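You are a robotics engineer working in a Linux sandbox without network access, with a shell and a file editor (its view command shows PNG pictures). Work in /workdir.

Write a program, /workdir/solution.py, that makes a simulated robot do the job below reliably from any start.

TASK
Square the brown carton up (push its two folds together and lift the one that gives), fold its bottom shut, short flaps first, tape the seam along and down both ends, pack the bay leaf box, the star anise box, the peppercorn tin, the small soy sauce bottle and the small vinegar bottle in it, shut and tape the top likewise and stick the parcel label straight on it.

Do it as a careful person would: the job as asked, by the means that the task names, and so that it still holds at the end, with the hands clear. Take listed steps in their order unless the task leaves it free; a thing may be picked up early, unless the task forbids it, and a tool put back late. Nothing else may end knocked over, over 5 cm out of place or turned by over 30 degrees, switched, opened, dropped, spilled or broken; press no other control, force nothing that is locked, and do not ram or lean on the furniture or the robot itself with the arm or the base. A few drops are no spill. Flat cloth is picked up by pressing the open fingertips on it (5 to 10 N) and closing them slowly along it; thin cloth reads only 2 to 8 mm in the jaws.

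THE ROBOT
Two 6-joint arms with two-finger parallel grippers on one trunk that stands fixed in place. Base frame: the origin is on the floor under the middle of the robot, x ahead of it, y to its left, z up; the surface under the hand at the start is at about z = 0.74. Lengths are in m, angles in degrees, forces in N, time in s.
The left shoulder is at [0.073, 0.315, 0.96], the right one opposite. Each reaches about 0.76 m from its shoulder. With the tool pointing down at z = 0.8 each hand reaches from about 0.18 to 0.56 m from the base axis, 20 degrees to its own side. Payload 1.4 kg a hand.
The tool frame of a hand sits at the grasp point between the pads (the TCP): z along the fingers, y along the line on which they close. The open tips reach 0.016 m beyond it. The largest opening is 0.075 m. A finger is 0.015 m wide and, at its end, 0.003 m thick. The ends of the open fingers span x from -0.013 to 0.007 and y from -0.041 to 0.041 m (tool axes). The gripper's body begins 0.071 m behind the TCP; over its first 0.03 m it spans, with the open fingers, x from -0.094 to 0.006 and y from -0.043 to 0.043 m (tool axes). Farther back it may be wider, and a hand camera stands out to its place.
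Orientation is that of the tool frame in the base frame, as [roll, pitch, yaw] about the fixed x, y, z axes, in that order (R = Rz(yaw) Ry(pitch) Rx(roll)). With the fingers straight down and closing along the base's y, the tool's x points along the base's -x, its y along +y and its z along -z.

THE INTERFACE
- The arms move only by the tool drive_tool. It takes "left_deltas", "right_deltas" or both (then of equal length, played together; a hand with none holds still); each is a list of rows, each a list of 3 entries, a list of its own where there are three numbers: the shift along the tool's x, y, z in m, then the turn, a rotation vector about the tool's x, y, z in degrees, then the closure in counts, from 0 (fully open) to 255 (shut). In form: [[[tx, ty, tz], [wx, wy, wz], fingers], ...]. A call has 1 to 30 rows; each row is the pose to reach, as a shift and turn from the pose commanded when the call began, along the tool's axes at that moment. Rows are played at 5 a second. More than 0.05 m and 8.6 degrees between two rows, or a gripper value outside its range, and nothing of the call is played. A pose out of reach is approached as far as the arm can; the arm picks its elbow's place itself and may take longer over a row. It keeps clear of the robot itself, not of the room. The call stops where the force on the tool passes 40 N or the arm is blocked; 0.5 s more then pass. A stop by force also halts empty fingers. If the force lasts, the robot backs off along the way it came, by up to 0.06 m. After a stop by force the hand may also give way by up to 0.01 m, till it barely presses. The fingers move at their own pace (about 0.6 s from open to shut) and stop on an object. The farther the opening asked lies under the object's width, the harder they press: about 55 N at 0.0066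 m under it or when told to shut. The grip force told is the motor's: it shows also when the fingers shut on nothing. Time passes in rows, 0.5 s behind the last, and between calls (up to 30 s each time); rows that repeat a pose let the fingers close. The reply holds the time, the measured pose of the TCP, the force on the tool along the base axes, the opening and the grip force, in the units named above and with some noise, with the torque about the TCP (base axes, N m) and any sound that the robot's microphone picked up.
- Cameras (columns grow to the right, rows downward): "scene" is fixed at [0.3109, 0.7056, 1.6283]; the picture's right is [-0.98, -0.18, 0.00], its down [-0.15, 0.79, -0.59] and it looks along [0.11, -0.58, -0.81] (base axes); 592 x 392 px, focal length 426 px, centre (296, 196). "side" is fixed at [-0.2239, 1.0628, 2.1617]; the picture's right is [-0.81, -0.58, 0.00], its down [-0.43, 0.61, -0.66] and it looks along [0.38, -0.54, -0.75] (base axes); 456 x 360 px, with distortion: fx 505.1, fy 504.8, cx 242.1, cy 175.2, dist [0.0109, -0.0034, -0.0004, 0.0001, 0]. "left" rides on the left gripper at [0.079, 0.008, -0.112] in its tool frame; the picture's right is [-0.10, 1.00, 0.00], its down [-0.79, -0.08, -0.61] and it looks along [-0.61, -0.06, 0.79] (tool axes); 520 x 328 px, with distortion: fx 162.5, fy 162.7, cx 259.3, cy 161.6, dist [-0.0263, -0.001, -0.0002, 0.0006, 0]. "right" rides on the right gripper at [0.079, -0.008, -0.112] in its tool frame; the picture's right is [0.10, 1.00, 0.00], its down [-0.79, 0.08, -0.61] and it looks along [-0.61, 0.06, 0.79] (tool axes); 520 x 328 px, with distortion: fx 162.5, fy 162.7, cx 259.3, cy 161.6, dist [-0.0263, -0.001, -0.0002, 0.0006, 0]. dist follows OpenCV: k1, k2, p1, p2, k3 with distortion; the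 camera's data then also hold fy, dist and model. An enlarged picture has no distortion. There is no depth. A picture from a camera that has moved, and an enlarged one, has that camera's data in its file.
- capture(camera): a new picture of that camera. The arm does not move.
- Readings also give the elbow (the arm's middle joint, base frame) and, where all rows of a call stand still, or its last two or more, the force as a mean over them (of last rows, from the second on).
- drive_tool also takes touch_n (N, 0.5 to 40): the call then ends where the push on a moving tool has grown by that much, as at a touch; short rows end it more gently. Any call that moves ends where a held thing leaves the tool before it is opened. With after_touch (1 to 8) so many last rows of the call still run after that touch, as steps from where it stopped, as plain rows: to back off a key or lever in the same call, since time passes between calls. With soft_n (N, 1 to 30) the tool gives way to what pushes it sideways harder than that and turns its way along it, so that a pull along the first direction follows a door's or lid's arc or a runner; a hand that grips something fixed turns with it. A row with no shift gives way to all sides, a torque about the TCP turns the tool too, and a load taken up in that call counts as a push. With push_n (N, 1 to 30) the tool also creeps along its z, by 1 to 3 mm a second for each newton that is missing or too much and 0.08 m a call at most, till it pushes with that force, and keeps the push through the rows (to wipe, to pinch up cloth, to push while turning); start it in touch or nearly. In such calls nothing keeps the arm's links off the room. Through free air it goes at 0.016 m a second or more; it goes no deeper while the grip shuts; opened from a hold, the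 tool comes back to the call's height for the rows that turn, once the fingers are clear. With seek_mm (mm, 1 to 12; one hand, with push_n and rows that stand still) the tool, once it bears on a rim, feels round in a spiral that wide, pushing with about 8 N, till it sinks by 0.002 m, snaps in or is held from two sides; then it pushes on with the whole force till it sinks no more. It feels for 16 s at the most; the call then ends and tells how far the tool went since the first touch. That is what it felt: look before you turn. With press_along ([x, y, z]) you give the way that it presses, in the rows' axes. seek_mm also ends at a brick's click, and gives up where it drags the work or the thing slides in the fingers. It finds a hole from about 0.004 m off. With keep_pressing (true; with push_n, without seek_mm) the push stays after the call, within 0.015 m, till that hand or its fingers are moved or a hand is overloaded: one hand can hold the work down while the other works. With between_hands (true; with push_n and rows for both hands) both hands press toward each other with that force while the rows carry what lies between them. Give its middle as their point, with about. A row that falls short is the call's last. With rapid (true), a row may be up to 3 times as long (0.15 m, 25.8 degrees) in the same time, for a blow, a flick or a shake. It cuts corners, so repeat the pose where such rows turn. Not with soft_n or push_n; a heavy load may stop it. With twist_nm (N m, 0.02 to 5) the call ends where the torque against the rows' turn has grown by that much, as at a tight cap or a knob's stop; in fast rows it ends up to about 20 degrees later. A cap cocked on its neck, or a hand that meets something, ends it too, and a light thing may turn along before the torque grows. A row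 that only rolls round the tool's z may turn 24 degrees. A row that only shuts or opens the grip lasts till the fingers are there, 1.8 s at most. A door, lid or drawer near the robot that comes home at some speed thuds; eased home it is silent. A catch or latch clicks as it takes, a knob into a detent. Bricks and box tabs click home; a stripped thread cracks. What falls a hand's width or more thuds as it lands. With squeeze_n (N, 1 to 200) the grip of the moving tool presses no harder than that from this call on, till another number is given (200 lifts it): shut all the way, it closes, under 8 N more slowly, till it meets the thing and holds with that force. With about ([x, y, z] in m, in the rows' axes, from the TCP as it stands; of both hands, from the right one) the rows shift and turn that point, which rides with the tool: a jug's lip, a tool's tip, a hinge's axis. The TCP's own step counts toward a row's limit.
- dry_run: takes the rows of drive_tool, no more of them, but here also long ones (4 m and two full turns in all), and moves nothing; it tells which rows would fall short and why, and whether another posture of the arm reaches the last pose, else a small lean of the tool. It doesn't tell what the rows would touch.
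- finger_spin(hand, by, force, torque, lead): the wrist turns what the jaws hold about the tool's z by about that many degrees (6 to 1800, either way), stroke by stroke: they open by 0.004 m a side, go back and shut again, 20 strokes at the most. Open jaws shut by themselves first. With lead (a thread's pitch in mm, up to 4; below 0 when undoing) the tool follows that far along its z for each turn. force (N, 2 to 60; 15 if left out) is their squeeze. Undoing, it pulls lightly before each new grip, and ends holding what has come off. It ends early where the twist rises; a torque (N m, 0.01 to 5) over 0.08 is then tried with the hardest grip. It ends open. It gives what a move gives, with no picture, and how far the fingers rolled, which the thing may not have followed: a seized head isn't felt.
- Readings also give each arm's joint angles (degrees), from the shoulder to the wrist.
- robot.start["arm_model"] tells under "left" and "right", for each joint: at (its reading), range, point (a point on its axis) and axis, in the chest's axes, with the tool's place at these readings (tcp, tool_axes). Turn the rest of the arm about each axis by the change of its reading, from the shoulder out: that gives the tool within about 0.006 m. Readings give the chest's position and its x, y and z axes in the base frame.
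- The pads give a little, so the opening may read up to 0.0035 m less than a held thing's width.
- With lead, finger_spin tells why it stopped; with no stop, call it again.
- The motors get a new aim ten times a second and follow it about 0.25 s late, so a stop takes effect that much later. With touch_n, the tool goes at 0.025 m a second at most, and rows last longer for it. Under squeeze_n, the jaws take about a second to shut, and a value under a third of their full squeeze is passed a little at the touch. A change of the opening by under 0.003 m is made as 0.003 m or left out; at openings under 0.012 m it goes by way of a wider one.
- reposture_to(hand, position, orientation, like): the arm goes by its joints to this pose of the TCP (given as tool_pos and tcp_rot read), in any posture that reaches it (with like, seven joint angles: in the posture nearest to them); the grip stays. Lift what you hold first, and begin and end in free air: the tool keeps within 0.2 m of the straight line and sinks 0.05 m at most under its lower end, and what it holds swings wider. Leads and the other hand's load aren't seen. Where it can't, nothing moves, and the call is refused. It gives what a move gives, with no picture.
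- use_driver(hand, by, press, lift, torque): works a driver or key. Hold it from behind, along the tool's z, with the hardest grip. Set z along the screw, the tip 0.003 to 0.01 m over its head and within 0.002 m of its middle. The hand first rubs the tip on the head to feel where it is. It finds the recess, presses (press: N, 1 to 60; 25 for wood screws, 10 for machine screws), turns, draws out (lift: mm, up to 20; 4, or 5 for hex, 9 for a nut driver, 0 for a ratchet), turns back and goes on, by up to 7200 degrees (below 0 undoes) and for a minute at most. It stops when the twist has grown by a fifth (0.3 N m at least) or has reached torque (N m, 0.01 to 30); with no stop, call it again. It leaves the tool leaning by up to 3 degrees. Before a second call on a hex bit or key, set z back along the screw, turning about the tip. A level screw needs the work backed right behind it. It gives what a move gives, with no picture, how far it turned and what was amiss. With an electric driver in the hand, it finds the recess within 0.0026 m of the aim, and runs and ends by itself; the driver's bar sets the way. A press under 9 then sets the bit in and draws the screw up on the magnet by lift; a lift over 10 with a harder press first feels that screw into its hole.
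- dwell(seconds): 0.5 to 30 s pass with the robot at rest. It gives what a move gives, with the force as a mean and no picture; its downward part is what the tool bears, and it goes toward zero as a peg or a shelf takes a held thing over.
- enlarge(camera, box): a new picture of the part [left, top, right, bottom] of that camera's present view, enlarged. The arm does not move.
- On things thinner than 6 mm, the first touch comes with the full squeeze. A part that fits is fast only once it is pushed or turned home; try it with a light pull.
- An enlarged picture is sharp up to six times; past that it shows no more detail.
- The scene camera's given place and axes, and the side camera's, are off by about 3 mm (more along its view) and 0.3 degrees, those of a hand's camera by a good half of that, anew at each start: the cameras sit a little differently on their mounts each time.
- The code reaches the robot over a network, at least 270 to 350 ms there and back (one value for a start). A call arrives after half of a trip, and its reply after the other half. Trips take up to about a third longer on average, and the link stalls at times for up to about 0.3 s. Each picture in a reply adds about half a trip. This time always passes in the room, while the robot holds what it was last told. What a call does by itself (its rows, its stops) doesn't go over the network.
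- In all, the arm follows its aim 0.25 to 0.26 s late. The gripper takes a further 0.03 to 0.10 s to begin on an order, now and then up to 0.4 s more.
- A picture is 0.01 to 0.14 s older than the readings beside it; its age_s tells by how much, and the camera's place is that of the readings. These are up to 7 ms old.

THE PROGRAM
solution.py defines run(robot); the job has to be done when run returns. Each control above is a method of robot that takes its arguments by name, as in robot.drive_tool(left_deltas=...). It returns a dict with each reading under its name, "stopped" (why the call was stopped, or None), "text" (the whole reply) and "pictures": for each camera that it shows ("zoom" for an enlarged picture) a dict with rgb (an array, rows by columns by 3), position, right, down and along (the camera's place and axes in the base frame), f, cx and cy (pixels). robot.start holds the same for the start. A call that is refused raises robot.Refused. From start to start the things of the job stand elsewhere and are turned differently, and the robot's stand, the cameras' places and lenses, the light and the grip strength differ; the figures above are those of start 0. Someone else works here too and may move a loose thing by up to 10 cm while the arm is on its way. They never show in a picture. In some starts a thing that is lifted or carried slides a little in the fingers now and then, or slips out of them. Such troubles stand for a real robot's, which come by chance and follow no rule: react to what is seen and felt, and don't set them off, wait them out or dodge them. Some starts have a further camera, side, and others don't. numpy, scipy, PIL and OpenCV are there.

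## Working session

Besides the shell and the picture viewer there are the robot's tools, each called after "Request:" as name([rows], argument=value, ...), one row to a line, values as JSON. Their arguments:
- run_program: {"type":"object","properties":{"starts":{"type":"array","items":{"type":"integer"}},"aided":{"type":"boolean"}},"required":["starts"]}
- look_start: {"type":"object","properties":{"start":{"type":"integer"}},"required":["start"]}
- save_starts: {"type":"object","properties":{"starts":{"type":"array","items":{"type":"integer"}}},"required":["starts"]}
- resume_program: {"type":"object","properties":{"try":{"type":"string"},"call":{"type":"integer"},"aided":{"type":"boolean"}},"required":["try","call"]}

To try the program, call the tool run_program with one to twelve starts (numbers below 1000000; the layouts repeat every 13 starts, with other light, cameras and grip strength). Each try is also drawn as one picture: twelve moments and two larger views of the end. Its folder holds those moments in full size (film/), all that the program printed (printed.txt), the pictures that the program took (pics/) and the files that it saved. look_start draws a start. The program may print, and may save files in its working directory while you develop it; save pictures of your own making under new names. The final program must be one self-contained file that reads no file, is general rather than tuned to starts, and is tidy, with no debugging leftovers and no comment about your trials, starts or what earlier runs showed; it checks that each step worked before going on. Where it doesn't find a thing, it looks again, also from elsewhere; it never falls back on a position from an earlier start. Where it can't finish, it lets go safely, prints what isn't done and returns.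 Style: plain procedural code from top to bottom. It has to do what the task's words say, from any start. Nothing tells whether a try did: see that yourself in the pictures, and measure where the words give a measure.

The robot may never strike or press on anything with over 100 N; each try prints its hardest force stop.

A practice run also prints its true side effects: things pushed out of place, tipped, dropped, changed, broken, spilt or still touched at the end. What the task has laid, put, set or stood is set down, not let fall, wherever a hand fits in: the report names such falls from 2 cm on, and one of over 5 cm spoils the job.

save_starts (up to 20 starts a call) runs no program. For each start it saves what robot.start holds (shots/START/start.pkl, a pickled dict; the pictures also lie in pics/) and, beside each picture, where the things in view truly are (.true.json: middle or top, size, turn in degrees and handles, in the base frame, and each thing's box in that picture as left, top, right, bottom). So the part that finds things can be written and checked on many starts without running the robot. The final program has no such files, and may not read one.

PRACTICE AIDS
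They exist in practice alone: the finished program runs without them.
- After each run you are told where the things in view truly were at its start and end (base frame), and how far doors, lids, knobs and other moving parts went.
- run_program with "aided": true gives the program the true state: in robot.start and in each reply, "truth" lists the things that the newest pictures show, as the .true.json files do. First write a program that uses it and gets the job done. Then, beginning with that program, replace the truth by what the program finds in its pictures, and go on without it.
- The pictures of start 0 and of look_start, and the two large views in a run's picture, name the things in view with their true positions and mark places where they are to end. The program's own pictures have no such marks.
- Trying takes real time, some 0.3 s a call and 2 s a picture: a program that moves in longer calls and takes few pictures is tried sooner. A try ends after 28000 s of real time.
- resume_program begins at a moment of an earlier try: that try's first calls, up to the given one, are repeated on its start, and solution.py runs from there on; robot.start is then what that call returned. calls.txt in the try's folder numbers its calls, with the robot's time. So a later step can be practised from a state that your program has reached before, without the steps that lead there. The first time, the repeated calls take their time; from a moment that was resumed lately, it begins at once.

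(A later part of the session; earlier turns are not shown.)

```bash
cd /workdir && cat new/e_things.py new/f_shapes.py
```

```text
# ---------------------------------------------------------------- finding the coloured things

def patch(colour, middle, u, v, step=0.005):
    """Probes (place, normal, area, colour) on a rectangle with half sides u and v; it faces along u x v."""
    a, b = (np.linspace(-1, 1, 2 * max(2, round(2 * np.linalg.norm(w) / step)) + 1)[1::2] for w in (u, v))
    places = (middle + a[:, None, None] * u + b[:, None] * v).reshape(-1, 3)
    normal = np.cross(u, v)
    return np.column_stack([places, np.tile([*unit(normal), 4 * np.linalg.norm(normal) / len(places), COLOURS.index(colour)], (len(places), 1))])


def brick(colour, low, high, faces="xXyYZ", step=0.005):
    middle, half = (np.array(high) + low) / 2, np.diag(np.subtract(high, low)) / 2
    parts = []
    for face in faces:
        k, sign = "xyz".index(face.lower()), 1 if face.isupper() else -1
        parts.append(patch(colour, middle + sign * half[k], sign * half[(k + 1) % 3], half[(k + 2) % 3], step))
    return np.vstack(parts)


def frame_of(colour, low, high, wide, z=0.0):
    """Probes on a flat band round a rectangle."""
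    (x0, y0), (x1, y1) = low, high
    sides = [(x0 - wide, y0, x0, y1), (x1, y0, x1 + wide, y1), (x0, y0 - wide, x1, y0), (x0, y1, x1, y1 + wide)]
    return np.vstack([brick(colour, [a, b, z - 0.001], [c, d, z], "Z", 0.008) for a, b, c, d in sides])


def turned(profile, middle=NONE, step=0.004):
    """Probes on a turned shape; its profile is a list of (colour, radius, height, next radius, next height), going up and in."""
    rows = []
    for colour, r0, z0, r1, z1 in profile:
        length = math.hypot(r1 - r0, z1 - z0)
        rings = max(1, round(length / step))
        for s in (np.arange(rings) + 0.5) / rings:
            r, z = r0 + s * (r1 - r0), z0 + s * (z1 - z0)
            n = max(5, round(2 * math.pi * r / step))
            for a in (np.arange(n) + s * rings) * 360 / n:
                out = np.array([cos(a), sin(a), 0])
                rows.append([*(middle + r * out + z * UP), *((out * (z1 - z0) + UP * (r0 - r1)) / length), 2 * math.pi * r / n * length / rings, COLOURS.index(colour)])
    return np.array(rows)


def spice_box(colour, size):
    x, y, z = np.array(size) / 2
    return np.vstack([brick(colour, [-x, -y, -z], [x, y, z], "xXyYz"), brick(colour, [-x, y / 2, 0], [x, y, z], "Z"), brick("bright", [-x, -y, 0], [x, y / 2, z], "Z")])


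def weighed(probes, factor):
    return probes * [1, 1, 1, 1, 1, 1, factor, 1]


def bottle(cap, contents):
    body = [("white", 0.022, 0.005, 0.022, 0.039), (cap, 0.022, 0.039, 0.022, 0.046), (contents, 0.022, 0.047, 0.02, 0.058), (contents, 0.02, 0.058, 0.0135, 0.066)]
    return np.vstack([turned(body, -0.0405 * UP), weighed(turned([(cap, 0.0125, 0.067, 0.0125, 0.081), (cap, 0.0125, 0.081, 0, 0.081)], -0.0405 * UP, 0.003), 4)])


COLOURS = ["bright", "white", "green", "blue", "red", "orange", "roll", "purple", "dark", "wood", "table", "other", "dull"]
GOODS = {
    "bay leaf box": dict(size=np.array([0.048, 0.085, 0.032]), round=False, probes=spice_box("green", [0.048, 0.085, 0.032])),
    "star anise box": dict(size=np.array([0.045, 0.065, 0.04]), round=False, probes=spice_box("orange", [0.045, 0.065, 0.04])),
    "peppercorn tin": dict(size=np.array([0.05, 0.05, 0.056]), round=True, probes=turned(
        [("white", 0.024, 0.004, 0.024, 0.036), ("dark", 0.024, 0.038, 0.024, 0.043), ("white", 0.025, 0.045, 0.025, 0.056), ("white", 0.025, 0.056, 0, 0.056),
         ("other", 0.035, 0.064, 0.029, 0.056)], -0.028 * UP)),
    "small soy sauce bottle": dict(size=np.array([0.044, 0.044, 0.081]), round=True, probes=bottle("green", "dark")),
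    "small vinegar bottle": dict(size=np.array([0.044, 0.044, 0.081]), round=True, probes=bottle("blue", "wood"))}
HUB = np.array([0.039, 0.01, 0.0])
GUN_PROBES = np.vstack([brick("red", [-0.1535, -0.028, -0.018], [-0.03, -0.006, 0.018], "xyYZ", 0.006),
                        turned([("red", 0.037, 0.028, 0, 0.028)], HUB, 0.006),
                        weighed(turned([("roll", 0.053, -0.022, 0.053, 0.025), ("roll", 0.053, 0.025, 0.04, 0.025)], HUB, 0.006), 0.4)])
LABEL_PROBES = brick("bright", [-0.038, -0.057, -0.001], [0.038, 0.057, 0], "Z")
HALF_LABEL_PROBES = np.vstack([LABEL_PROBES, weighed(frame_of("dull", [-0.038, -0.057], [0.038, 0.057], 0.012), 2)])
HALF_LABEL_PROBES = HALF_LABEL_PROBES[HALF_LABEL_PROBES[:, 1] > 0]
FEEDER_PROBES = np.vstack([brick("dark", [-0.058, -0.026, -0.075], [0.058, 0.082, 0], "xXY", 0.012), brick("dark", [-0.058, 0.059, -0.01], [0.058, 0.082, 0], "Z"),
                           brick("dark", [-0.058, -0.026, -0.01], [-0.04, 0.059, 0], "Z"), brick("dark", [0.04, -0.026, -0.01], [0.058, 0.059, 0], "Z")])
TRAY_PROBES = np.vstack([frame_of("purple", [-0.08, -0.14], [0.08, 0.14], 0.013), frame_of("wood", [-0.1, -0.16], [0.1, 0.16], 0.008)])
BOARD = pose(NONE, aim([-sin(60), 0, cos(60)], UP))
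BOARD_PROBES = np.vstack([frame_of("white", [-0.2, 0.012], [0.2, 0.293], 0.012), frame_of("other", [-0.212, 0], [0.212, 0.305], 0.02),
                          weighed(brick("white", [-0.2, 0, -0.001], [0.2, 0.3, 0], "Z", 0.02), 0.3)])
TABLE_GRID = np.stack([*np.meshgrid(np.arange(0.3, 0.75, 0.01), np.arange(-0.6, 0.65, 0.01))], -1).reshape(-1, 2)


def ramp(value, none, full):
    return np.clip((value - none) / (full - none), 0, 1)


def colours(picture):
    """For each of the colours a map of how much of it there is; the table's wood is the standard for hue and brightness."""
    if "colours" not in picture:
        logs = np.log(cv2.GaussianBlur(picture["rgb"].astype(np.float32), (0, 0), 0.7) + 8)
        hues = np.dstack([logs[..., 0] - logs[..., 1], logs[..., 2] - logs[..., 1], logs.mean(2)])
        spots = np.column_stack([TABLE_GRID, np.full(len(TABLE_GRID), TABLE)])
        wood = sample(hues, project(picture, spots[in_sight(picture, spots)])[0])
        wood = wood[(np.abs(wood[:, 0] - 0.28) < 0.17) & (np.abs(wood[:, 1] + 0.39) < 0.17)]
        known = S.setdefault("wood", {})
        if len(wood) > 150:
            known[picture["camera"]] = np.r_[np.median(wood[:, :2], 0), np.percentile(wood[:, 2], 60)]
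        a, b, light = (hues - known.get(picture["camera"], [0.27, -0.39, 4.8])).astype(np.float32).transpose(2, 0, 1)
        grey = ramp(np.hypot(a + 0.18, b - 0.29), 0.25, 0.14)
        maps = dict(
            bright=ramp(light, -0.1, 0.2) * ramp(b - a, 0.12, 0.25), white=grey * ramp(light, -0.85, -0.5),
            green=ramp(a, -0.25, -0.38) * ramp(b + a, 0.05, -0.1), blue=ramp(b, 0.42, 0.55) * ramp(a, -0.15, -0.28),
            red=ramp(a, 0.03, 0.15) * ramp(a + b, 0.25, 0.45) * ramp(b - a, 0.4, 0.2), orange=ramp(a, 0.08, 0.2) * ramp(b, 0.25, 0.1),
            roll=ramp(a - b, 0.08, 0.25), purple=ramp(b, 0.38, 0.52) * ramp(a, -0.2, -0.08),
            dark=ramp(light, -0.1, -0.35) * ramp(b, 0, 0.12) * ramp(b, 0.58, 0.45), wood=ramp(np.hypot(a, b), 0.26, 0.14))
        maps["table"] = maps["wood"] * ramp(light, -0.65, -0.4)
        maps["other"] = 1 - maps["white"] * ramp(light, -0.3, 0)
        maps["dull"] = 1 - maps["bright"]
        picture["colours"] = np.vstack([(255 * maps[name]).astype(np.uint8) for name in COLOURS])
    return picture["colours"]


def hue_at(picture, uv, colour):
    """From -1 (not this colour) to 1, at some pixels."""
    return sample(colours(picture), uv + np.multiply.outer(colour, [0, len(picture["rgb"])])) / np.float32(127.5) - 1


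def fineness(picture, place):
    """How much a picture counts for something at this place, by the size of its pixels and the doubt about its camera."""
    distance = project(picture, place)[1]
    return 1 / (2 * (distance / picture["f"]) ** 2 + (0.002 + 0.003 * distance) ** 2)


def best_views(pictures, places, count):
    """The few pictures that show some places best, each with its share of the say."""
    weights = np.array([(in_sight(picture, places).mean() + 0.01) * fineness(picture, places.mean(0)) for picture in pictures])
    best = np.argsort(-weights)[:count]
    return [(pictures[k], weights[k] / weights[best].sum()) for k in best]


def colour_match(picture, probes, T):
    """How well a picture agrees with a thing's probes at each of many poses, from -1 to 1; the more is hidden, the nearer to 0."""
    turn = T[:, :3, :3].transpose(0, 2, 1)
    places = T[:, None, :3, 3] + probes[:, :3] @ turn
    uv, distance = project(picture, places)
    facing = ((probes[:, 3:6] @ turn) * (picture["T"][:3, 3] - places)).sum(-1) / distance
    weight = probes[:, 6] * np.maximum(facing - 0.1, 0)
    seen = sample(picture["sight"], uv, cv2.INTER_NEAREST) > distance + 0.01
    return (weight * seen * hue_at(picture, uv, probes[:, 7])).sum(1) / ((weight * (0.5 + 0.5 * seen)).sum(1) + 0.03 * probes[:, 6].sum())


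def best_of(score, guess, spread, rounds=7, n=150):
    """Improves a guess of some numbers by trying many near it; returns them with their score."""
    dice, guess, cover = np.random.default_rng(0), np.array(guess, float), np.diag(np.square(spread))
    for _ in range(rounds):
        tries = dice.multivariate_normal(guess, cover, n)
        tries[0] = guess
        good = tries[np.argsort(-score(tries))[:n // 8]]
        guess, cover = good.mean(0), 0.25 * cover + np.cov(good.T)
    return guess, score(guess[None])[0]


def flat_poses(numbers, z):
    return pose(np.column_stack([numbers[:, :2], np.full(len(numbers), z)]), rot(UP, numbers[:, 2]))


def lattice(low, high, step, yaws):
    return np.stack(np.meshgrid(np.arange(low[0], high[0], step), np.arange(low[1], high[1], step), yaws), -1).reshape(-1, 3)


def peaks(numbers, scores, count, gap):
    """The best few of many poses that are not beside one another."""
    picks, scores = [], scores.copy()
    for _ in range(count):
        picks.append(numbers[scores.argmax()])
        scores[np.linalg.norm((numbers - picks[-1])[:, :3] * [1, 1, 0.0008], axis=1) < gap] = -9
    return picks


def find(pictures, probes, z, low, high, yaws, step=0.012, rest=np.eye(4)):
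    """The pose (x, y and yaw within bounds) at which a thing best fits the pictures, and how well it fits the best of them."""
    few, numbers = probes[np.random.default_rng(0).choice(len(probes), 100, p=probes[:, 6] / probes[:, 6].sum())], lattice(low, high, step, yaws)
    few[:, 6] = 1
    views = best_views(pictures, flat_poses(numbers[::37], z)[:, :3, 3], 8)
    parts = np.array_split(flat_poses(numbers, z) @ rest, 1 + len(numbers) // 4000)
    rough = sum(share ** 0.5 * np.concatenate([colour_match(picture, few, T) for T in parts]) for picture, share in views)
    results = []
    for start in peaks(numbers, rough, 4, 2 * step):
        views = best_views(pictures, apply(flat_poses(start[None], z)[0] @ rest, few[:, :3]), 5)

        def score(tries):
            return sum(share * colour_match(picture, probes[::1 + len(probes) // 400], flat_poses(tries, z) @ rest) for picture, share in views)

        results.append(best_of(score, start, [0.6 * step, 0.6 * step, 8 if len(yaws) > 1 else 0.01]))
    D["pooled"] = np.sort([result[1] for result in results])[::-1].round(2)  #dbg
    numbers = max(results, key=lambda result: result[1])[0]
    T = flat_poses(numbers[None], z) @ rest
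    return T[0], max(colour_match(picture, probes, T)[0] for picture in pictures)


# ---------------------------------------------------------------- the table and the flat carton, seen from above

CELL, CORNER = 0.002, np.array([0.1, -0.9])
CELLS = CORNER + CELL * np.stack(np.meshgrid(np.arange(340), np.arange(720), indexing="ij"), -1)


def from_above(pictures, z, values):
    """The mean, over the pictures that see each cell of a level, of values(picture, the cells' pixels, which of them are seen); and its weight."""
    places, total, weights = np.dstack([CELLS, np.full(CELLS.shape[:2], z)]), 0, 0
    for picture in pictures:
        uv, distance = project(picture, places)
        seen = (sample(picture["sight"], uv, cv2.INTER_NEAREST) > distance + 0.01).astype(np.float32)
        weight = seen * np.minimum(picture["f"] * (picture["T"][2, 3] - z) / distance ** 2 / 600, 1) ** 2
        total, weights = total + weight * values(picture, uv, seen), weights + weight
    return (total / (weights + 0.01)).astype(np.float32), weights


def table_edges(pictures):
    """The x of the table's near edge and the y of its right edge."""
    bare = from_above(pictures, TABLE, lambda picture, uv, seen: hue_at(picture, uv, COLOURS.index("table")))[0]
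    x, y = CELLS[:, 0, 0], CELLS[0, :, 1]
    near = x[np.cumsum(np.percentile(bare[:, np.abs(y) < 0.45], 60, axis=1) - 0.3).argmin()]
    return near, y[np.cumsum(np.percentile(bare[(x > near + 0.02) & (x < near + 0.45)], 85, axis=0) - 0.3).argmin()]


def dark_lines(picture, uv, seen):
    light = seen * np.log(sample(picture["rgb"][..., 0].astype(np.float32), uv) + 8)
    wide, narrow = (cv2.GaussianBlur(light, (0, 0), size) / (cv2.GaussianBlur(seen, (0, 0), size) + 1e-4) for size in (4, 0.8))
    return np.clip(wide - narrow, -0.15, 0.15)


def find_flat(pictures, low, high):
    """The flat carton by its outline, creases and slots: a frame under the middle of its lower long wall, and how clearly it shows."""
    lines = from_above(pictures, TABLE + 0.008, dark_lines)[0]
    dark, busy = np.clip(lines / 0.03, -1, 1), np.minimum(cv2.blur(np.abs(lines), (5, 5)) / 0.02, 1)
    lengthwise = np.vstack([np.linspace([x, 0.1, 0], [x, -0.25, 0], 14) for x in (-0.126, -0.0505, 0.0505, 0.126)])
    crosswise = np.vstack([np.linspace([-0.12, y, 0], [0.12, y, 0], 12) for y in (0.11, -0.038, -0.042, -0.26)])
    plain = np.array([[x, y, 0] for x in (-0.09, -0.02, 0.02, 0.09) for y in (0.08, 0.035, -0.01, -0.07, -0.12, -0.17, -0.22)])

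    def score(tries):
        T = flat_poses(tries, 0)
        return sum(weight * sample(image, ((T[:, None, :2, 3] + P @ T[:, :2, :3].transpose(0, 2, 1) - CORNER) / CELL)[..., ::-1]).mean(1)
                   for weight, image, P in ((0.55, dark, lengthwise), (0.55, dark, crosswise), (-0.4, busy, plain)))

    tries = lattice(low, high, 0.004, np.arange(-24, 25, 2))
    starts = peaks(tries, np.concatenate([score(part) for part in np.array_split(tries, 30)]), 3, 0.03)
    _, (_, second), (numbers, best) = sorted((best_of(score, start, [0.003, 0.003, 1.5]) for start in starts), key=lambda result: result[1])
    return flat_poses(numbers[None], TABLE)[0], best + 2 * (best - second)


# ---------------------------------------------------------------- the shapes of carton and tape gun

HALF = np.array([0.075, 0.11, 0.049])
CARD, FLAP, SHORT_FLAP = 0.0035, 0.0775, 0.0765
FLAPS = {"left": Y, "right": -Y, "far": X, "near": -X}
OPEN = dict.fromkeys(FLAPS, 0.0)
SHUT = dict.fromkeys(FLAPS, 90.0)
ON_FLAPS, ON_SIDE, ON_BOTTOM = HALF[2] + FLAP, HALF[0] + CARD, HALF[2] + CARD
TOP, END, TAPE = HALF[2] + CARD, HALF[1] + CARD, 0.048


def flap_frame(name, angle, end=1):
    """A frame on a flap's hinge, in the carton's frame: x along the hinge, y out of the flap's outer face, z toward its free edge."""
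    out, up = FLAPS[name], end * UP
    z, y = cos(angle) * up - sin(angle) * out, cos(angle) * out + sin(angle) * up
    return pose(out * HALF + up * (HALF[2] - CARD * (name in HANDS)), np.column_stack([np.cross(y, z), y, z]))


def panels(upper, lower):
    """The walls and flaps of the squared carton, by name, each as a frame and two corners."""
    parts = {}
    for name in FLAPS:
        wide, long, inset = (HALF[0], SHORT_FLAP, CARD) if name in HANDS else (HALF[1], FLAP, 0)
        parts[name + " wall"] = flap_frame(name, 0), [-wide, 0, 2 * (inset - HALF[2])], [wide, CARD, 0]
        parts[name] = flap_frame(name, upper[name]), [0.003 - wide, 0, 0], [wide - 0.003, CARD, long]
        parts[name + " below"] = flap_frame(name, lower[name], -1), [0.003 - wide, 0, 0], [wide - 0.003, CARD, long]
    return parts


def carton_blocks(B, upper, lower, but=()):
    return [block(B @ F, low, high) for name, (F, low, high) in panels(upper, lower).items() if name not in but]


def flap_grip(name, angle, along, slant, flip, deep, tilt=0.0):
    """The tool's pose, in the carton's frame, for pinching a flap with fingers that slant along its free edge."""
    R = rot(X, -tilt) @ aim([-sin(slant), 0, -cos(slant)], flip * Y)
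    return flap_frame(name, angle) @ pose([along, CARD / 2, FLAP - deep], R)


def tipped(xy, yaw, tip, lift=0.0):
    """The carton resting on the table, from lying with its upper flaps toward the robot (tip 0) to standing (tip 90)."""
    return pose([*xy, TABLE + ON_FLAPS * sin(tip) + ON_SIDE * cos(tip) + lift], rot(UP, yaw) @ rot(Y, tip - 90))


ROLLER, ROLLER_RADIUS = np.array([0.1415, -0.0505, 0.0]), 0.012
GUN_WEIGHT, GUN_MIDDLE, GUN_LYING = 4.0, np.array([0.02, 0.0, 0.0]), TABLE + 0.029
GUN_BALLS = np.vstack([beads([-0.14, -0.017, 0], [-0.04, -0.017, 0], 0.017), [[*(HUB + 0.027 * rot(UP, a)[0]), 0.029] for a in range(0, 360, 60)],
                       beads(ROLLER - 0.017 * UP, ROLLER + 0.017 * UP, ROLLER_RADIUS, n=3), beads([0.105, -0.025, -0.011], [0.105, -0.025, 0.011], 0.018, n=2)])
HANDLE = np.array([-0.066, -0.017, -0.003])
CARRYING = np.array([pose(HANDLE, leaning(0, lean, roll)) for roll, leans in ((0, (30, 20, 10, 40, 0, -10)), (180, (10, 0, 20, -10, -20))) for lean in leans])
WORKING = pose(HANDLE, leaning(0, 10, 180))


def gun_blocks(G):
    return [block(G, [-0.1535, -0.028, -0.018], [-0.026, -0.006, 0.018]), block(G, [-0.03, -0.045, -0.029], [0.092, 0.063, 0.029]),
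            block(G, [0.09, -0.063, -0.029], [0.154, -0.01, 0.029])]


def rolling(y, z, slope):
    """The gun, in the carton's frame, with its roller over the seam at y and z and its handle rising at a slope toward +y."""
    R = rot(UP, -90) @ rot(Y, slope) @ rot(X, 90)
    return pose([0, y, z] - R @ ROLLER, R)
```

```bash
cd /workdir && cat new/g_room.py new/g_sight.py new/h_gun.py new/z_run.py
```

```text
# ---------------------------------------------------------------- the room

SHAPES = {"board": ([-0.212, 0, -0.1], [0.212, 0.305, 0.003]), "feeder": ([-0.06, -0.028, -0.075], [0.06, 0.085, -0.001]),
          "label": ([-0.038, -0.057, -0.002], [0.038, 0, 0]), "tray": ([-0.094, -0.154, -0.012], [0.094, 0.154, 0]),
          **{name: (-good["size"] / 2, good["size"] / 2) for name, good in GOODS.items()}}


def known_blocks(*but):
    """Blocks that fill the things on the table, except for those named; a flap's name leaves out that flap."""
    things = {name: T for name, T in S["things"].items() if name not in but}
    blocks = [block(things[name], *corners) for name, corners in SHAPES.items() if name in things]
    if "gun" in things:
        blocks += gun_blocks(things["gun"])
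    if "carton" in things:
        blocks += carton_blocks(things["carton"], S["upper"], S["lower"], but) if S["upper"] else [block(things["carton"], [-0.127, -0.26, 0], [0.127, 0.11, 0.008])]
    return blocks


def room(*but):
    """Blocks for the table, for what stands at its two ends and for the things on it."""
    near, right = S["edges"]
    return [block(pose(), [near, -1.2, 0.6], [1.2, 1.2, TABLE]), block(pose(), [near + 0.1, right - 0.06, 0], [1.2, -2, 2]),
            block(pose(), [near + 0.1, right + 1.33, 0], [1.2, 2, 2])] + known_blocks(*but)


def glance(place, radius=0.2, hands=HANDS):
    """Pictures of a place from the fixed cameras and from those hands that see it."""
    pictures = [look(camera, place, radius) for camera in S["whole"]]
    for hand in hands:
        lens = here(hand) @ pose(LENS)
        if unit(place - lens[:3, 3]) @ lens[:3, :3] @ [-0.61, 0, 0.79] > 0.55:
            pictures.append(look(hand))
    return pictures


def without(picture, blocks):
    """A picture in which some blocks, and whatever is in line with them, count as hidden."""
    sight, grid = picture["sight"].copy(), np.array(list(itertools.product(np.linspace(-1, 1, 7), repeat=3)))
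    for back, half in blocks:
        places = apply(inv(back), grid * (half + 0.003))
        places = places[(places - picture["T"][:3, 3]) @ picture["T"][:3, 2] > 0.02]
        if len(places):
            cv2.fillConvexPoly(sight, cv2.convexHull(project(picture, places)[0].astype(np.int32)), 0)
    return dict(picture, sight=sight, colours=colours(picture))


def search(name, pictures, near=None, within=0.13, step=0.012):
    """A thing's pose and whether it shows clearly; it is sought near a place if one is given."""
    low, high = ((0.25, -0.7), (0.8, 0.75)) if near is None else (near[:2] - within, near[:2] + within)
    if name != "carton":
        pictures = [without(picture, known_blocks(name, "feeder" if name == "label" else "tray")) for picture in pictures]
    if name == "carton":
        T, score = find_flat(pictures, np.maximum(low, (0.3, -0.15)), np.minimum(high, (0.66, 0.4)))
    elif name == "board":
        T, score = find(pictures, BOARD_PROBES, TABLE + 0.005, (0.52, -0.3), (0.85, 0.25), np.arange(-18, 19, 6), 1.5 * step, BOARD)
    elif name == "gun":
        T, score = find(pictures, GUN_PROBES, GUN_LYING, low, high, np.arange(-180, 180, 12), 1.5 * step)
    elif name == "label":
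        T, score = find(pictures, np.vstack([LABEL_PROBES, weighed(FEEDER_PROBES, 0.5)]), TABLE + 0.075, low, high, np.arange(-140, -39, 10), 1.3 * step)
    elif name == "tray":
        T, score = find(pictures, TRAY_PROBES, TABLE + 0.012, np.maximum(low, (0.3, 0)), high, np.arange(0, 180, 7.5), step)
    else:
        good, turns = GOODS[name], np.arange(-180, 180, 15)
        floor = TABLE + 0.004 * (np.abs(apply(inv(S["things"]["tray"]), near)[:2]) < (0.085, 0.145)).all()
        T, score = find(pictures, good["probes"], floor + good["size"][2] / 2, low, high, [0] if good["round"] else turns, step / 2 if good["round"] else step)
        if good["round"] and name in S["dropped"]:
            toppled = find(pictures, good["probes"], floor + good["size"][0] / 2, low, high, turns, step, pose(NONE, rot(X, 90)))
            T, score = max((T, score), toppled, key=lambda found: found[1])
    log("  seen", name, T[:3, 3], round(yaw_of(T)), round(score, 2), true_miss(name, T), D.pop("pooled", ""))  #dbg
    search_seen(name, pictures, T, score)  #dbg
    return T, score > 0.4


def find_all(pictures):
    things = S["things"]
    for name in ["carton", "board", "gun", "label", "tray", *sorted(GOODS, key=lambda name: "tin" in name)]:
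        near = things["tray"][:3, 3] if name in GOODS else None
        things[name], clear = search(name, pictures, near, 0.15)
        if not clear:
            things[name], clear = search(name, glance(things[name][:3, 3], 0.3) + pictures, near, 0.2, 0.008)
        if not clear:
            raise Trouble(f"the {name} is not to be seen")
    things["feeder"] = things["label"]
    S["edges"] = table_edges(pictures)


def survey():
    open_cameras()
    pictures, rows = measure_arms()
    S.update(survey=([{key: picture[key] for key in ("camera", "given", "read")} for picture in pictures], rows), upper=None, lower=None)
    for hand in HANDS:
        travel(hand, rest_pose(hand), [block(pose(), [0.2, -1, 0.6], [1.2, 1, 0.85])])
    pictures += [look(camera, np.array([0.48, y, TABLE]), 0.22) for camera in S["whole"] for y in (-0.35, 0.0, 0.4)] + [look(hand) for hand in HANDS]
    find_all(pictures)
    record("survey", pictures)  #dbg


def lookout(hand, place, facing=UP):
    """A free pose from which a hand's camera sees a place well, from the side that the place faces."""
    T = forward(ARM[hand], np.random.default_rng(0).uniform([-55, -25, 50, -10, 30, -100], [55, 60, 140, 75, 150, 100], (6000, 6)))[0]
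    to = place - T[:, :3, 3] - T[:, :3, :3] @ LENS
    view = np.minimum((unit(to) * (T[:, :3, :3] @ [-0.2, 0, 0.98])).sum(1), 0.85) + np.minimum(-unit(to) @ facing, 0.65) - 2 * np.abs(np.linalg.norm(to, axis=1) - 0.27)
    few = np.argsort(-view)[:600]
    score = ease(hand, T[few], room(), other_arm(hand), width(hand), S["load"][hand], 0.06, 0.0)
    return T[few][(2 * np.minimum(score, 0.7) + view[few]).argmax()]


def look_out(hands, place):
    """Sends some hands to where they see a place well; returns where they came from."""
    stations = {hand: told(hand) for hand in reversed(list(hands))}
    for hand in hands:
        travel(hand, lookout(hand, place), room())
    return stations


def has_stayed(name, T, stations):
    """Notes a thing's new pose and tells whether it is about the old one; if so, hands that went to look return to their stations."""
    distance, angle = apart(S["things"][name], T)
    S["things"][name], stayed = T, distance < 0.02 and angle < 11
    for hand in stations if stayed else ():
        travel(hand, stations[hand], room())
    return stayed


def look_again(name, hands=HANDS):
    """Finds a thing anew near where it was last seen, at need from elsewhere; tells whether it has stayed there."""
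    place, pictures = S["things"][name][:3, 3], []
    for k, (radius, within, step) in enumerate(((0.25 if name == "carton" else 0.2, 0.13, 0.012), (0.33, 0.13, 0.008), (0.3, 0.25, 0.009))):
        stations = look_out(hands if k == 2 else (), place)
        pictures = pictures * (k < 2) + glance(place, radius, hands)
        T, clear = search(name, pictures, place, within, step)
        if clear:
            S["last seen in"] = pictures
            return has_stayed(name, T, stations)
    raise Trouble(f"the {name} is not to be seen")


# ---------------------------------------------------------------- finding the squared carton by its edges

def edge_maps(picture):
    """For a fine and a coarse search, and eight directions each: how much more of an edge there is at a pixel than round about."""
    if "edges" not in picture:
        logs = np.log(cv2.GaussianBlur(picture["rgb"].astype(np.float32), (0, 0), 0.9) + 10)
        shades = np.dstack([logs.mean(2), 1.5 * (logs[..., 0] - logs[..., 2])])
        gx, gy = (cv2.Sobel(shades, cv2.CV_32F, *order) / 8 for order in ((1, 0), (0, 1)))
        fine, coarse = [], []
        for angle in np.arange(8) * 22.5:
            over, along = (np.linalg.norm(float(cos(a)) * gx + float(sin(a)) * gy, axis=2) for a in (angle, angle + 90))
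            edge = np.maximum(over - 1.5 * along, 0)
            edge /= edge + 0.025
            wide = cv2.dilate(cv2.GaussianBlur(edge, (0, 0), 1), np.ones((7, 7), np.uint8))
            fine.append(cv2.GaussianBlur(edge, (0, 0), 1.3) - cv2.blur(edge, (31, 31)))
            coarse.append(cv2.GaussianBlur(wide, (0, 0), 1.5) - cv2.blur(wide, (41, 41)))
        picture["edges"] = np.vstack(fine), np.vstack(coarse)
    return picture["edges"]


def carton_edges(upper, lower):
    """Points on the carton's edges and the edges' directions there, in its own frame."""
    lines = [([a * ON_SIDE, b * END, -HALF[2]], [a * ON_SIDE, b * END, HALF[2]]) for a in (-1, 1) for b in (-1, 1)]
    if upper == SHUT:
        lines += [([x, -END, TOP], [x, END, TOP]) for x in (-TAPE / 2, TAPE / 2)]
    for name, (F, low, high) in panels(upper, lower).items():
        if "wall" not in name:
            angle = (lower if "below" in name else upper)[name.split()[0]]
            rim = apply(F, [[x, CARD / 2 if angle < 70 else CARD, z] for x, z in ((low[0], 0), (low[0], high[2]), (high[0], high[2]), (high[0], 0))])
            lines += (list(zip(rim, rim[1:])) if angle < 70 else []) + ([(rim[0], rim[3])] if angle > 30 else [])
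    rows = [np.r_[p, unit(np.subtract(b, a))] for a, b in lines for p in np.linspace(a, b, 2 * round(np.linalg.norm(np.subtract(b, a)) / 0.01) + 1)[1::2]]
    return np.array(rows)


def unhidden(points, eye, upper, lower):
    """Which points, in the carton's frame, none of its panels hides from an eye."""
    free, starts = np.ones(len(points), bool), points + 0.008 * unit(eye - points)
    for F, low, high in panels(upper, lower).values():
        a, b = apply(inv(F), starts) - CARD / 2 * Y, apply(inv(F), eye) - CARD / 2 * Y
        share = a[:, 1] / (a[:, 1] - b[1] + 1e-9)
        hit = (a + share[:, None] * (b - a))[:, ::2]
        free &= ~((share > 0) & (share < 1) & (hit > np.array(low)[::2] - 0.003).all(1) & (hit < np.array(high)[::2] + 0.003).all(1))
    return free


def edge_match(picture, edges, B, level):
    """For each of many poses of the carton, the sum of the edge map over its edges' points, and how many of them are in sight."""
    places = B[:, None, :3, 3] + edges[:, :3] @ B[:, :3, :3].transpose(0, 2, 1)
    uv, distance = project(picture, places)
    way = project(picture, places + 0.004 * edges[:, 3:] @ B[:, :3, :3].transpose(0, 2, 1))[0] - uv
    weight = (sample(picture["sight"], uv, cv2.INTER_NEAREST) > distance + 0.01) * np.minimum(np.linalg.norm(way, axis=-1) / 3, 1)
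    uv[..., 1] += np.round(np.arctan2(-way[..., 0], way[..., 1]) * 8 / math.pi) % 8 * len(picture["rgb"])
    return (weight * sample(edge_maps(picture)[level], uv)).sum(1), weight.sum(1)


def fit_carton(pictures, before, upper, lower):
    """The carton, shifted and turned on the table from where it was before, as it best fits the pictures; its walls' shear; and how clearly it shows."""
    edges, loose = carton_edges(upper, lower), upper == lower == OPEN

    def poses(numbers, sheared=True):
        shear = np.eye(3) + sheared * loose * (rot(UP, numbers[:, 3]) - np.eye(3)) * X
        return pose(before[:3, 3] + numbers[:, :3] * (X + Y), rot(UP, numbers[:, 2]) @ before[:3, :3] @ shear)

    def judge(near, level, every=1):
        back = inv(poses(near[None], False)[0])
        shown = [edges[unhidden(edges[:, :3], apply(back, picture["T"][:3, 3]), upper, lower)][::every] for picture in pictures]
        return lambda numbers: np.sum([edge_match(picture, own, poses(numbers), level) for picture, own in zip(pictures, shown) if len(own)], 0)

    tries = np.pad(lattice((-0.126, -0.126), (0.13, 0.13), 0.007, np.arange(-32, 33, 4)), ((0, 0), (0, 1)))
    rough, results = judge(np.zeros(4), 1, 3), []
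    for start in [np.zeros(4)] + peaks(tries, np.concatenate([rough(part)[0] for part in np.array_split(tries, 12)]), 4, 0.02):
        for level, spread in [(1, [0.005, 0.005, 3, 6])] * (1 + loose) + [(0, [0.003, 0.003, 1.5, 2.5])]:
            fine = judge(start, level)
            start = best_of(lambda numbers: fine(numbers)[0], start, spread, 4, 80)[0]
        results.append((*fine(start[None])[:, 0], start))
    total, count, best = max(results, key=lambda result: result[0])
    rival = max([other for other, _, numbers in results if np.linalg.norm((numbers - best)[:3] * [1, 1, 0.002]) > 0.02] + [0])
    D.setdefault("fits", []).append("%.2f/%.2f/%d" % (total / (count + 40), 1 - rival / max(total, 1e-6), count))  #dbg
    return poses(best[None], False)[0], loose * best[3], total / (count + 40) * (1 if rival < 0.87 * total else 0.5)


def expect(B, upper, lower):
    """Notes how the carton is about to lie, and that it may instead be found as it was."""
    S["other_ways"] = [(S["things"]["carton"], S["upper"], S["lower"])]
    S["things"]["carton"], S["upper"], S["lower"] = B, dict(upper), dict(lower)


def find_carton(free=HANDS):
    """Finds the squared carton anew, at need with the free hands looking from elsewhere; tells whether it has stayed where it was."""
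    before, pictures = S["things"]["carton"], []
    ways = [(before, S["upper"], S["lower"])] + S["other_ways"]
    for k, radius in enumerate((0.22, 0.32, 0.32)):
        stations = look_out(free if k == 2 else (), before[:3, 3])
        pictures += glance(before[:3, 3], radius)
        fits = [(*fit_carton(pictures, *way), *way[1:]) for way in ways]
        B, shear, score, upper, lower = max(fits, key=lambda fit: fit[2] * (1.2 if fit is fits[0] else 1))
        carton_seen(pictures, B, fits)  #dbg
        if score > 0.13:
            S.update(shear=shear, upper=upper, lower=lower, other_ways=[])
            return has_stayed("carton", B, stations)
    raise Trouble("the carton is not to be seen as it should stand")


def stands():
    return S["things"]["carton"][2, 2] > 0.9


def bare_spots(pictures):
    """How many spots along the shut carton's seam and down its ends show no tape; it is redder than the card beside it."""
    B = S["things"]["carton"]
    spots = np.array([[0, y, TOP, *UP] for y in np.linspace(-0.1, 0.1, 11)] + [[0, s * END, TOP - z, *(s * Y)] for s in (-1, 1) for z in (0.012, 0.022, 0.032, 0.042)])
    places = np.stack([apply(B, spots[:, :3] + x * X) for x in (-0.008, 0, 0.008, -0.047, -0.037, 0.037, 0.047)])
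    best = np.full(len(spots), -9.0)
    for picture in pictures:
        logs = np.log(cv2.GaussianBlur(picture["rgb"].astype(np.float32), (0, 0), 1.2) + 5)
        red = sample(logs[..., 0] - logs[..., 1], project(picture, places)[0])
        seen = in_sight(picture, places).all(0) & ((unit(picture["T"][:3, 3] - places[0]) * (spots[:, 3:] @ B[:3, :3].T)).sum(1) > 0.25)
        best[seen] = np.maximum(best, red[:3].mean(0) - red[3:].mean(0))[seen]
    log("  tape", (np.maximum(best, -0.99) * 100).round().astype(int))  #dbg
    return ((best > -9) & (best < 0.05)).sum()


# ---------------------------------------------------------------- taking the tape gun and laying it down

def gun_room(G, grips):
    """The room that the right hand has for gripping the gun, at one or many places and with one or many grips."""
    blocks = room("gun")
    return np.minimum(*[ease("right", T, blocks, (), 0.06) for T in (G @ grips, backed(G @ grips, 0.085))])


def take_gun(choose):
    """Grips the lying gun by its handle, with the grip that choose() gives, and lifts it."""
    for _ in range(5):
        grip = choose()
        travel("right", backed(S["things"]["gun"] @ grip, 0.085), room(), 0.06)
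        if not look_again("gun", ["right"]):
            continue
        T = S["things"]["gun"] @ grip
        go("right", backed(T, 0.04), step=0.02)
        settle("right", backed(T, 0.04))
        go("right", told("right") @ pose([0, 0, 0.04]), step=0.015)
        jaws("right", 0.0, squeeze_n=200)
        log("  gun grip", mm(here("right")[:3, 3] - T[:3, 3]), rotvec(T[:3, :3].T @ here("right")[:3, :3]).round(1), width("right"))  #dbg
        if 0.018 < width("right") < 0.026:
            S.setdefault("gun's home", S["things"]["gun"])
            hold("right", "gun", grip, GUN_BALLS)
            return go("right", moved(T, 0.01 * UP), moved(T, 0.05 * UP), step=0.015)
        jaws("right", 0.06)
        go("right", backed(T, 0.085))
    raise Trouble("the tape gun could not be gripped")


def lay_gun(G):
    T = G @ S["held"]["right"]["grip"]
    travel("right", moved(T, 0.05 * UP), room())
    go("right", moved(T, 0.012 * UP), step=0.015)
    settle("right", moved(T, 0.012 * UP), 1)
    empty("right")
    S["things"]["gun"] = G
    go("right", moved(told("right"), -0.014 * UP), step=0.004)
    jaws("right", 0.06)
    go("right", backed(told("right"), 0.08), step=0.02)


def carrying_grip(G):
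    """The grip for taking the gun from where it lies to G."""
    score = np.minimum(gun_room(S["things"]["gun"], CARRYING), gun_room(G, CARRYING))
    k = (np.minimum(score, 0.8) - 0.015 * np.arange(len(score))).argmax()
    log("  carry grip", k, "score", score[k].round(2))  #dbg
    return CARRYING[k]


def parking_place():
    """A place out of the way where the gun can be carried to and then be gripped for work."""
    (near, right), C = S["edges"], S["things"]["carton"]
    G = flat_poses(lattice((near + 0.02, right + 0.05), (0.6, 0.0), 0.02, np.arange(-180, 180, 10)), GUN_LYING)
    balls = G[:, None, :3, 3] + GUN_BALLS[:, :3] @ G[:, :3, :3].transpose(0, 2, 1)
    hub = G[:, :3, 3] + G[:, :3, :3] @ HUB
    busy = [] if S["upper"] else [block(C, [-0.18, -0.4, 0], [0.14, 0.11, 0.1])]
    clear = (gaps(balls, room("gun")[1:] + busy) - GUN_BALLS[:, 3]).min(1)
    aside = np.linalg.norm(balls[..., :2] - [0.46, S.setdefault("middle", C[1, 3] - 0.08)], axis=2).min(1)
    inside = np.minimum(hub[:, 0] - near, hub[:, 1] - right - 0.02)
    score = np.minimum(np.minimum(clear / 0.035, (inside - 0.03) / 0.04), 1)
    for further in (lambda: gun_room(G, WORKING), lambda: np.max([np.minimum(gun_room(G, grip), first) for grip, first in zip(CARRYING, gun_room(S["things"]["gun"], CARRYING))], 0)):
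        G, score, aside, inside = (v[score > min(0.3, score.max() - 0.1)] for v in (G, score, aside, inside))
        score = np.minimum(score, further() / 0.8)
    k = (score + np.minimum(aside, 0.42) / 0.3 + inside).argmax()
    log("  parking", G[k, :2, 3], round(yaw_of(G[k])), "score", score[k].round(2), "aside", aside[k].round(2))  #dbg
    return G[k]


def park_gun():
    G = parking_place()
    take_gun(lambda: carrying_grip(G))
    lay_gun(G)


def return_gun():
    home = S["gun's home"]
    take_gun(lambda: carrying_grip(home))
    lay_gun(home)
    look_again("gun", ["right"])
    distance, angle = apart(S["things"]["gun"], home)
    if distance > 0.03 or angle > 15:
        raise Trouble("the tape gun does not lie in its place")
    rest(*HANDS)


# ---------------------------------------------------------------- the job

STEPS = [
    ("look at the table", survey),
    ("lay the tape gun ready", park_gun),
    ("square the carton up", square_up),
    ("stand the carton on its top flaps", stand_on_flaps),
    ("fold its bottom flaps", lambda: fold_flaps(ON_FLAPS)),
    ("tape its bottom", tape_seam),
    ("turn it over", turn_over),
    ("pack the goods", pack),
    ("fold its top flaps", lambda: fold_flaps(ON_BOTTOM)),
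    ("tape its top", tape_seam),
    ("move it off the tape gun's place", shift_carton),
    ("lay the label on it", lambda: lay_label(take_label())),
    ("press the label on", press_label),
    ("put the tape gun back", return_gun),
]


def note_loss(hand):
    """Where a hand has lost what it held, that is to be sought below it; what has fallen into the open carton is packed."""
    held = S["held"][hand]
    if held and abs(width(hand) - held["width"]) > 0.006:
        empty(hand)
        T = here(hand) @ inv(held["grip"])
        inside = held["name"] in GOODS and (np.abs(apply(inv(S["things"]["carton"]), T[:3, 3]))[:2] < HALF[:2]).all()
        if not inside:
            S["things"][held["name"]] = placed(*T[:2, 3], held["place"][2, 3], yaw_of(T))
            S["dropped"].add(held["name"])


def let_go():
    """Ends all pushing, takes the hands out of the work and puts back what they still hold."""
    wait(1)
    for hand in HANDS:
        note_loss(hand)
    for hand in sorted(HANDS, key=lambda hand: S["held"][hand] is not None):
        with contextlib.suppress(Trouble, S["robot"].Refused):
            go(hand, here(hand))
            if not S["held"][hand]:
                empty(hand)
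                jaws(hand, min(width(hand) + 0.012, WIDE))
            if apart(here(hand), rest_pose(hand))[0] > 0.03:
                play({hand: way_out(hand, told(hand), room())})
            if S["held"][hand]:
                (lay_gun if hand == "right" else stand_good)(S["held"][hand]["place"])
            rest(hand)


def attempt(what, step):
    """Tries a step a few times, each time from how things are found to be; tells whether it was done."""
    for tries in range(4):
        try:
            if tries and S.get("upper"):
                find_carton()
            step()
            return True
        except (Trouble, S["robot"].Refused) as trouble:
            print(f"Could not {what}: {trouble}.")
            if failed(trouble, tries): return False  #dbg
            if "edges" in S:
                let_go()
    return False


def run(robot):
    begin(robot)
    for n, (what, step) in enumerate(STEPS):
        if skip(n):  #dbg
            continue  #dbg
        if not attempt(what, step):
            print("Not done: " + "; ".join(what for what, _ in STEPS[n:]) + ".")
            return
        checkpoint(n)  #dbg
    print("The carton is packed, taped and labelled.")
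```

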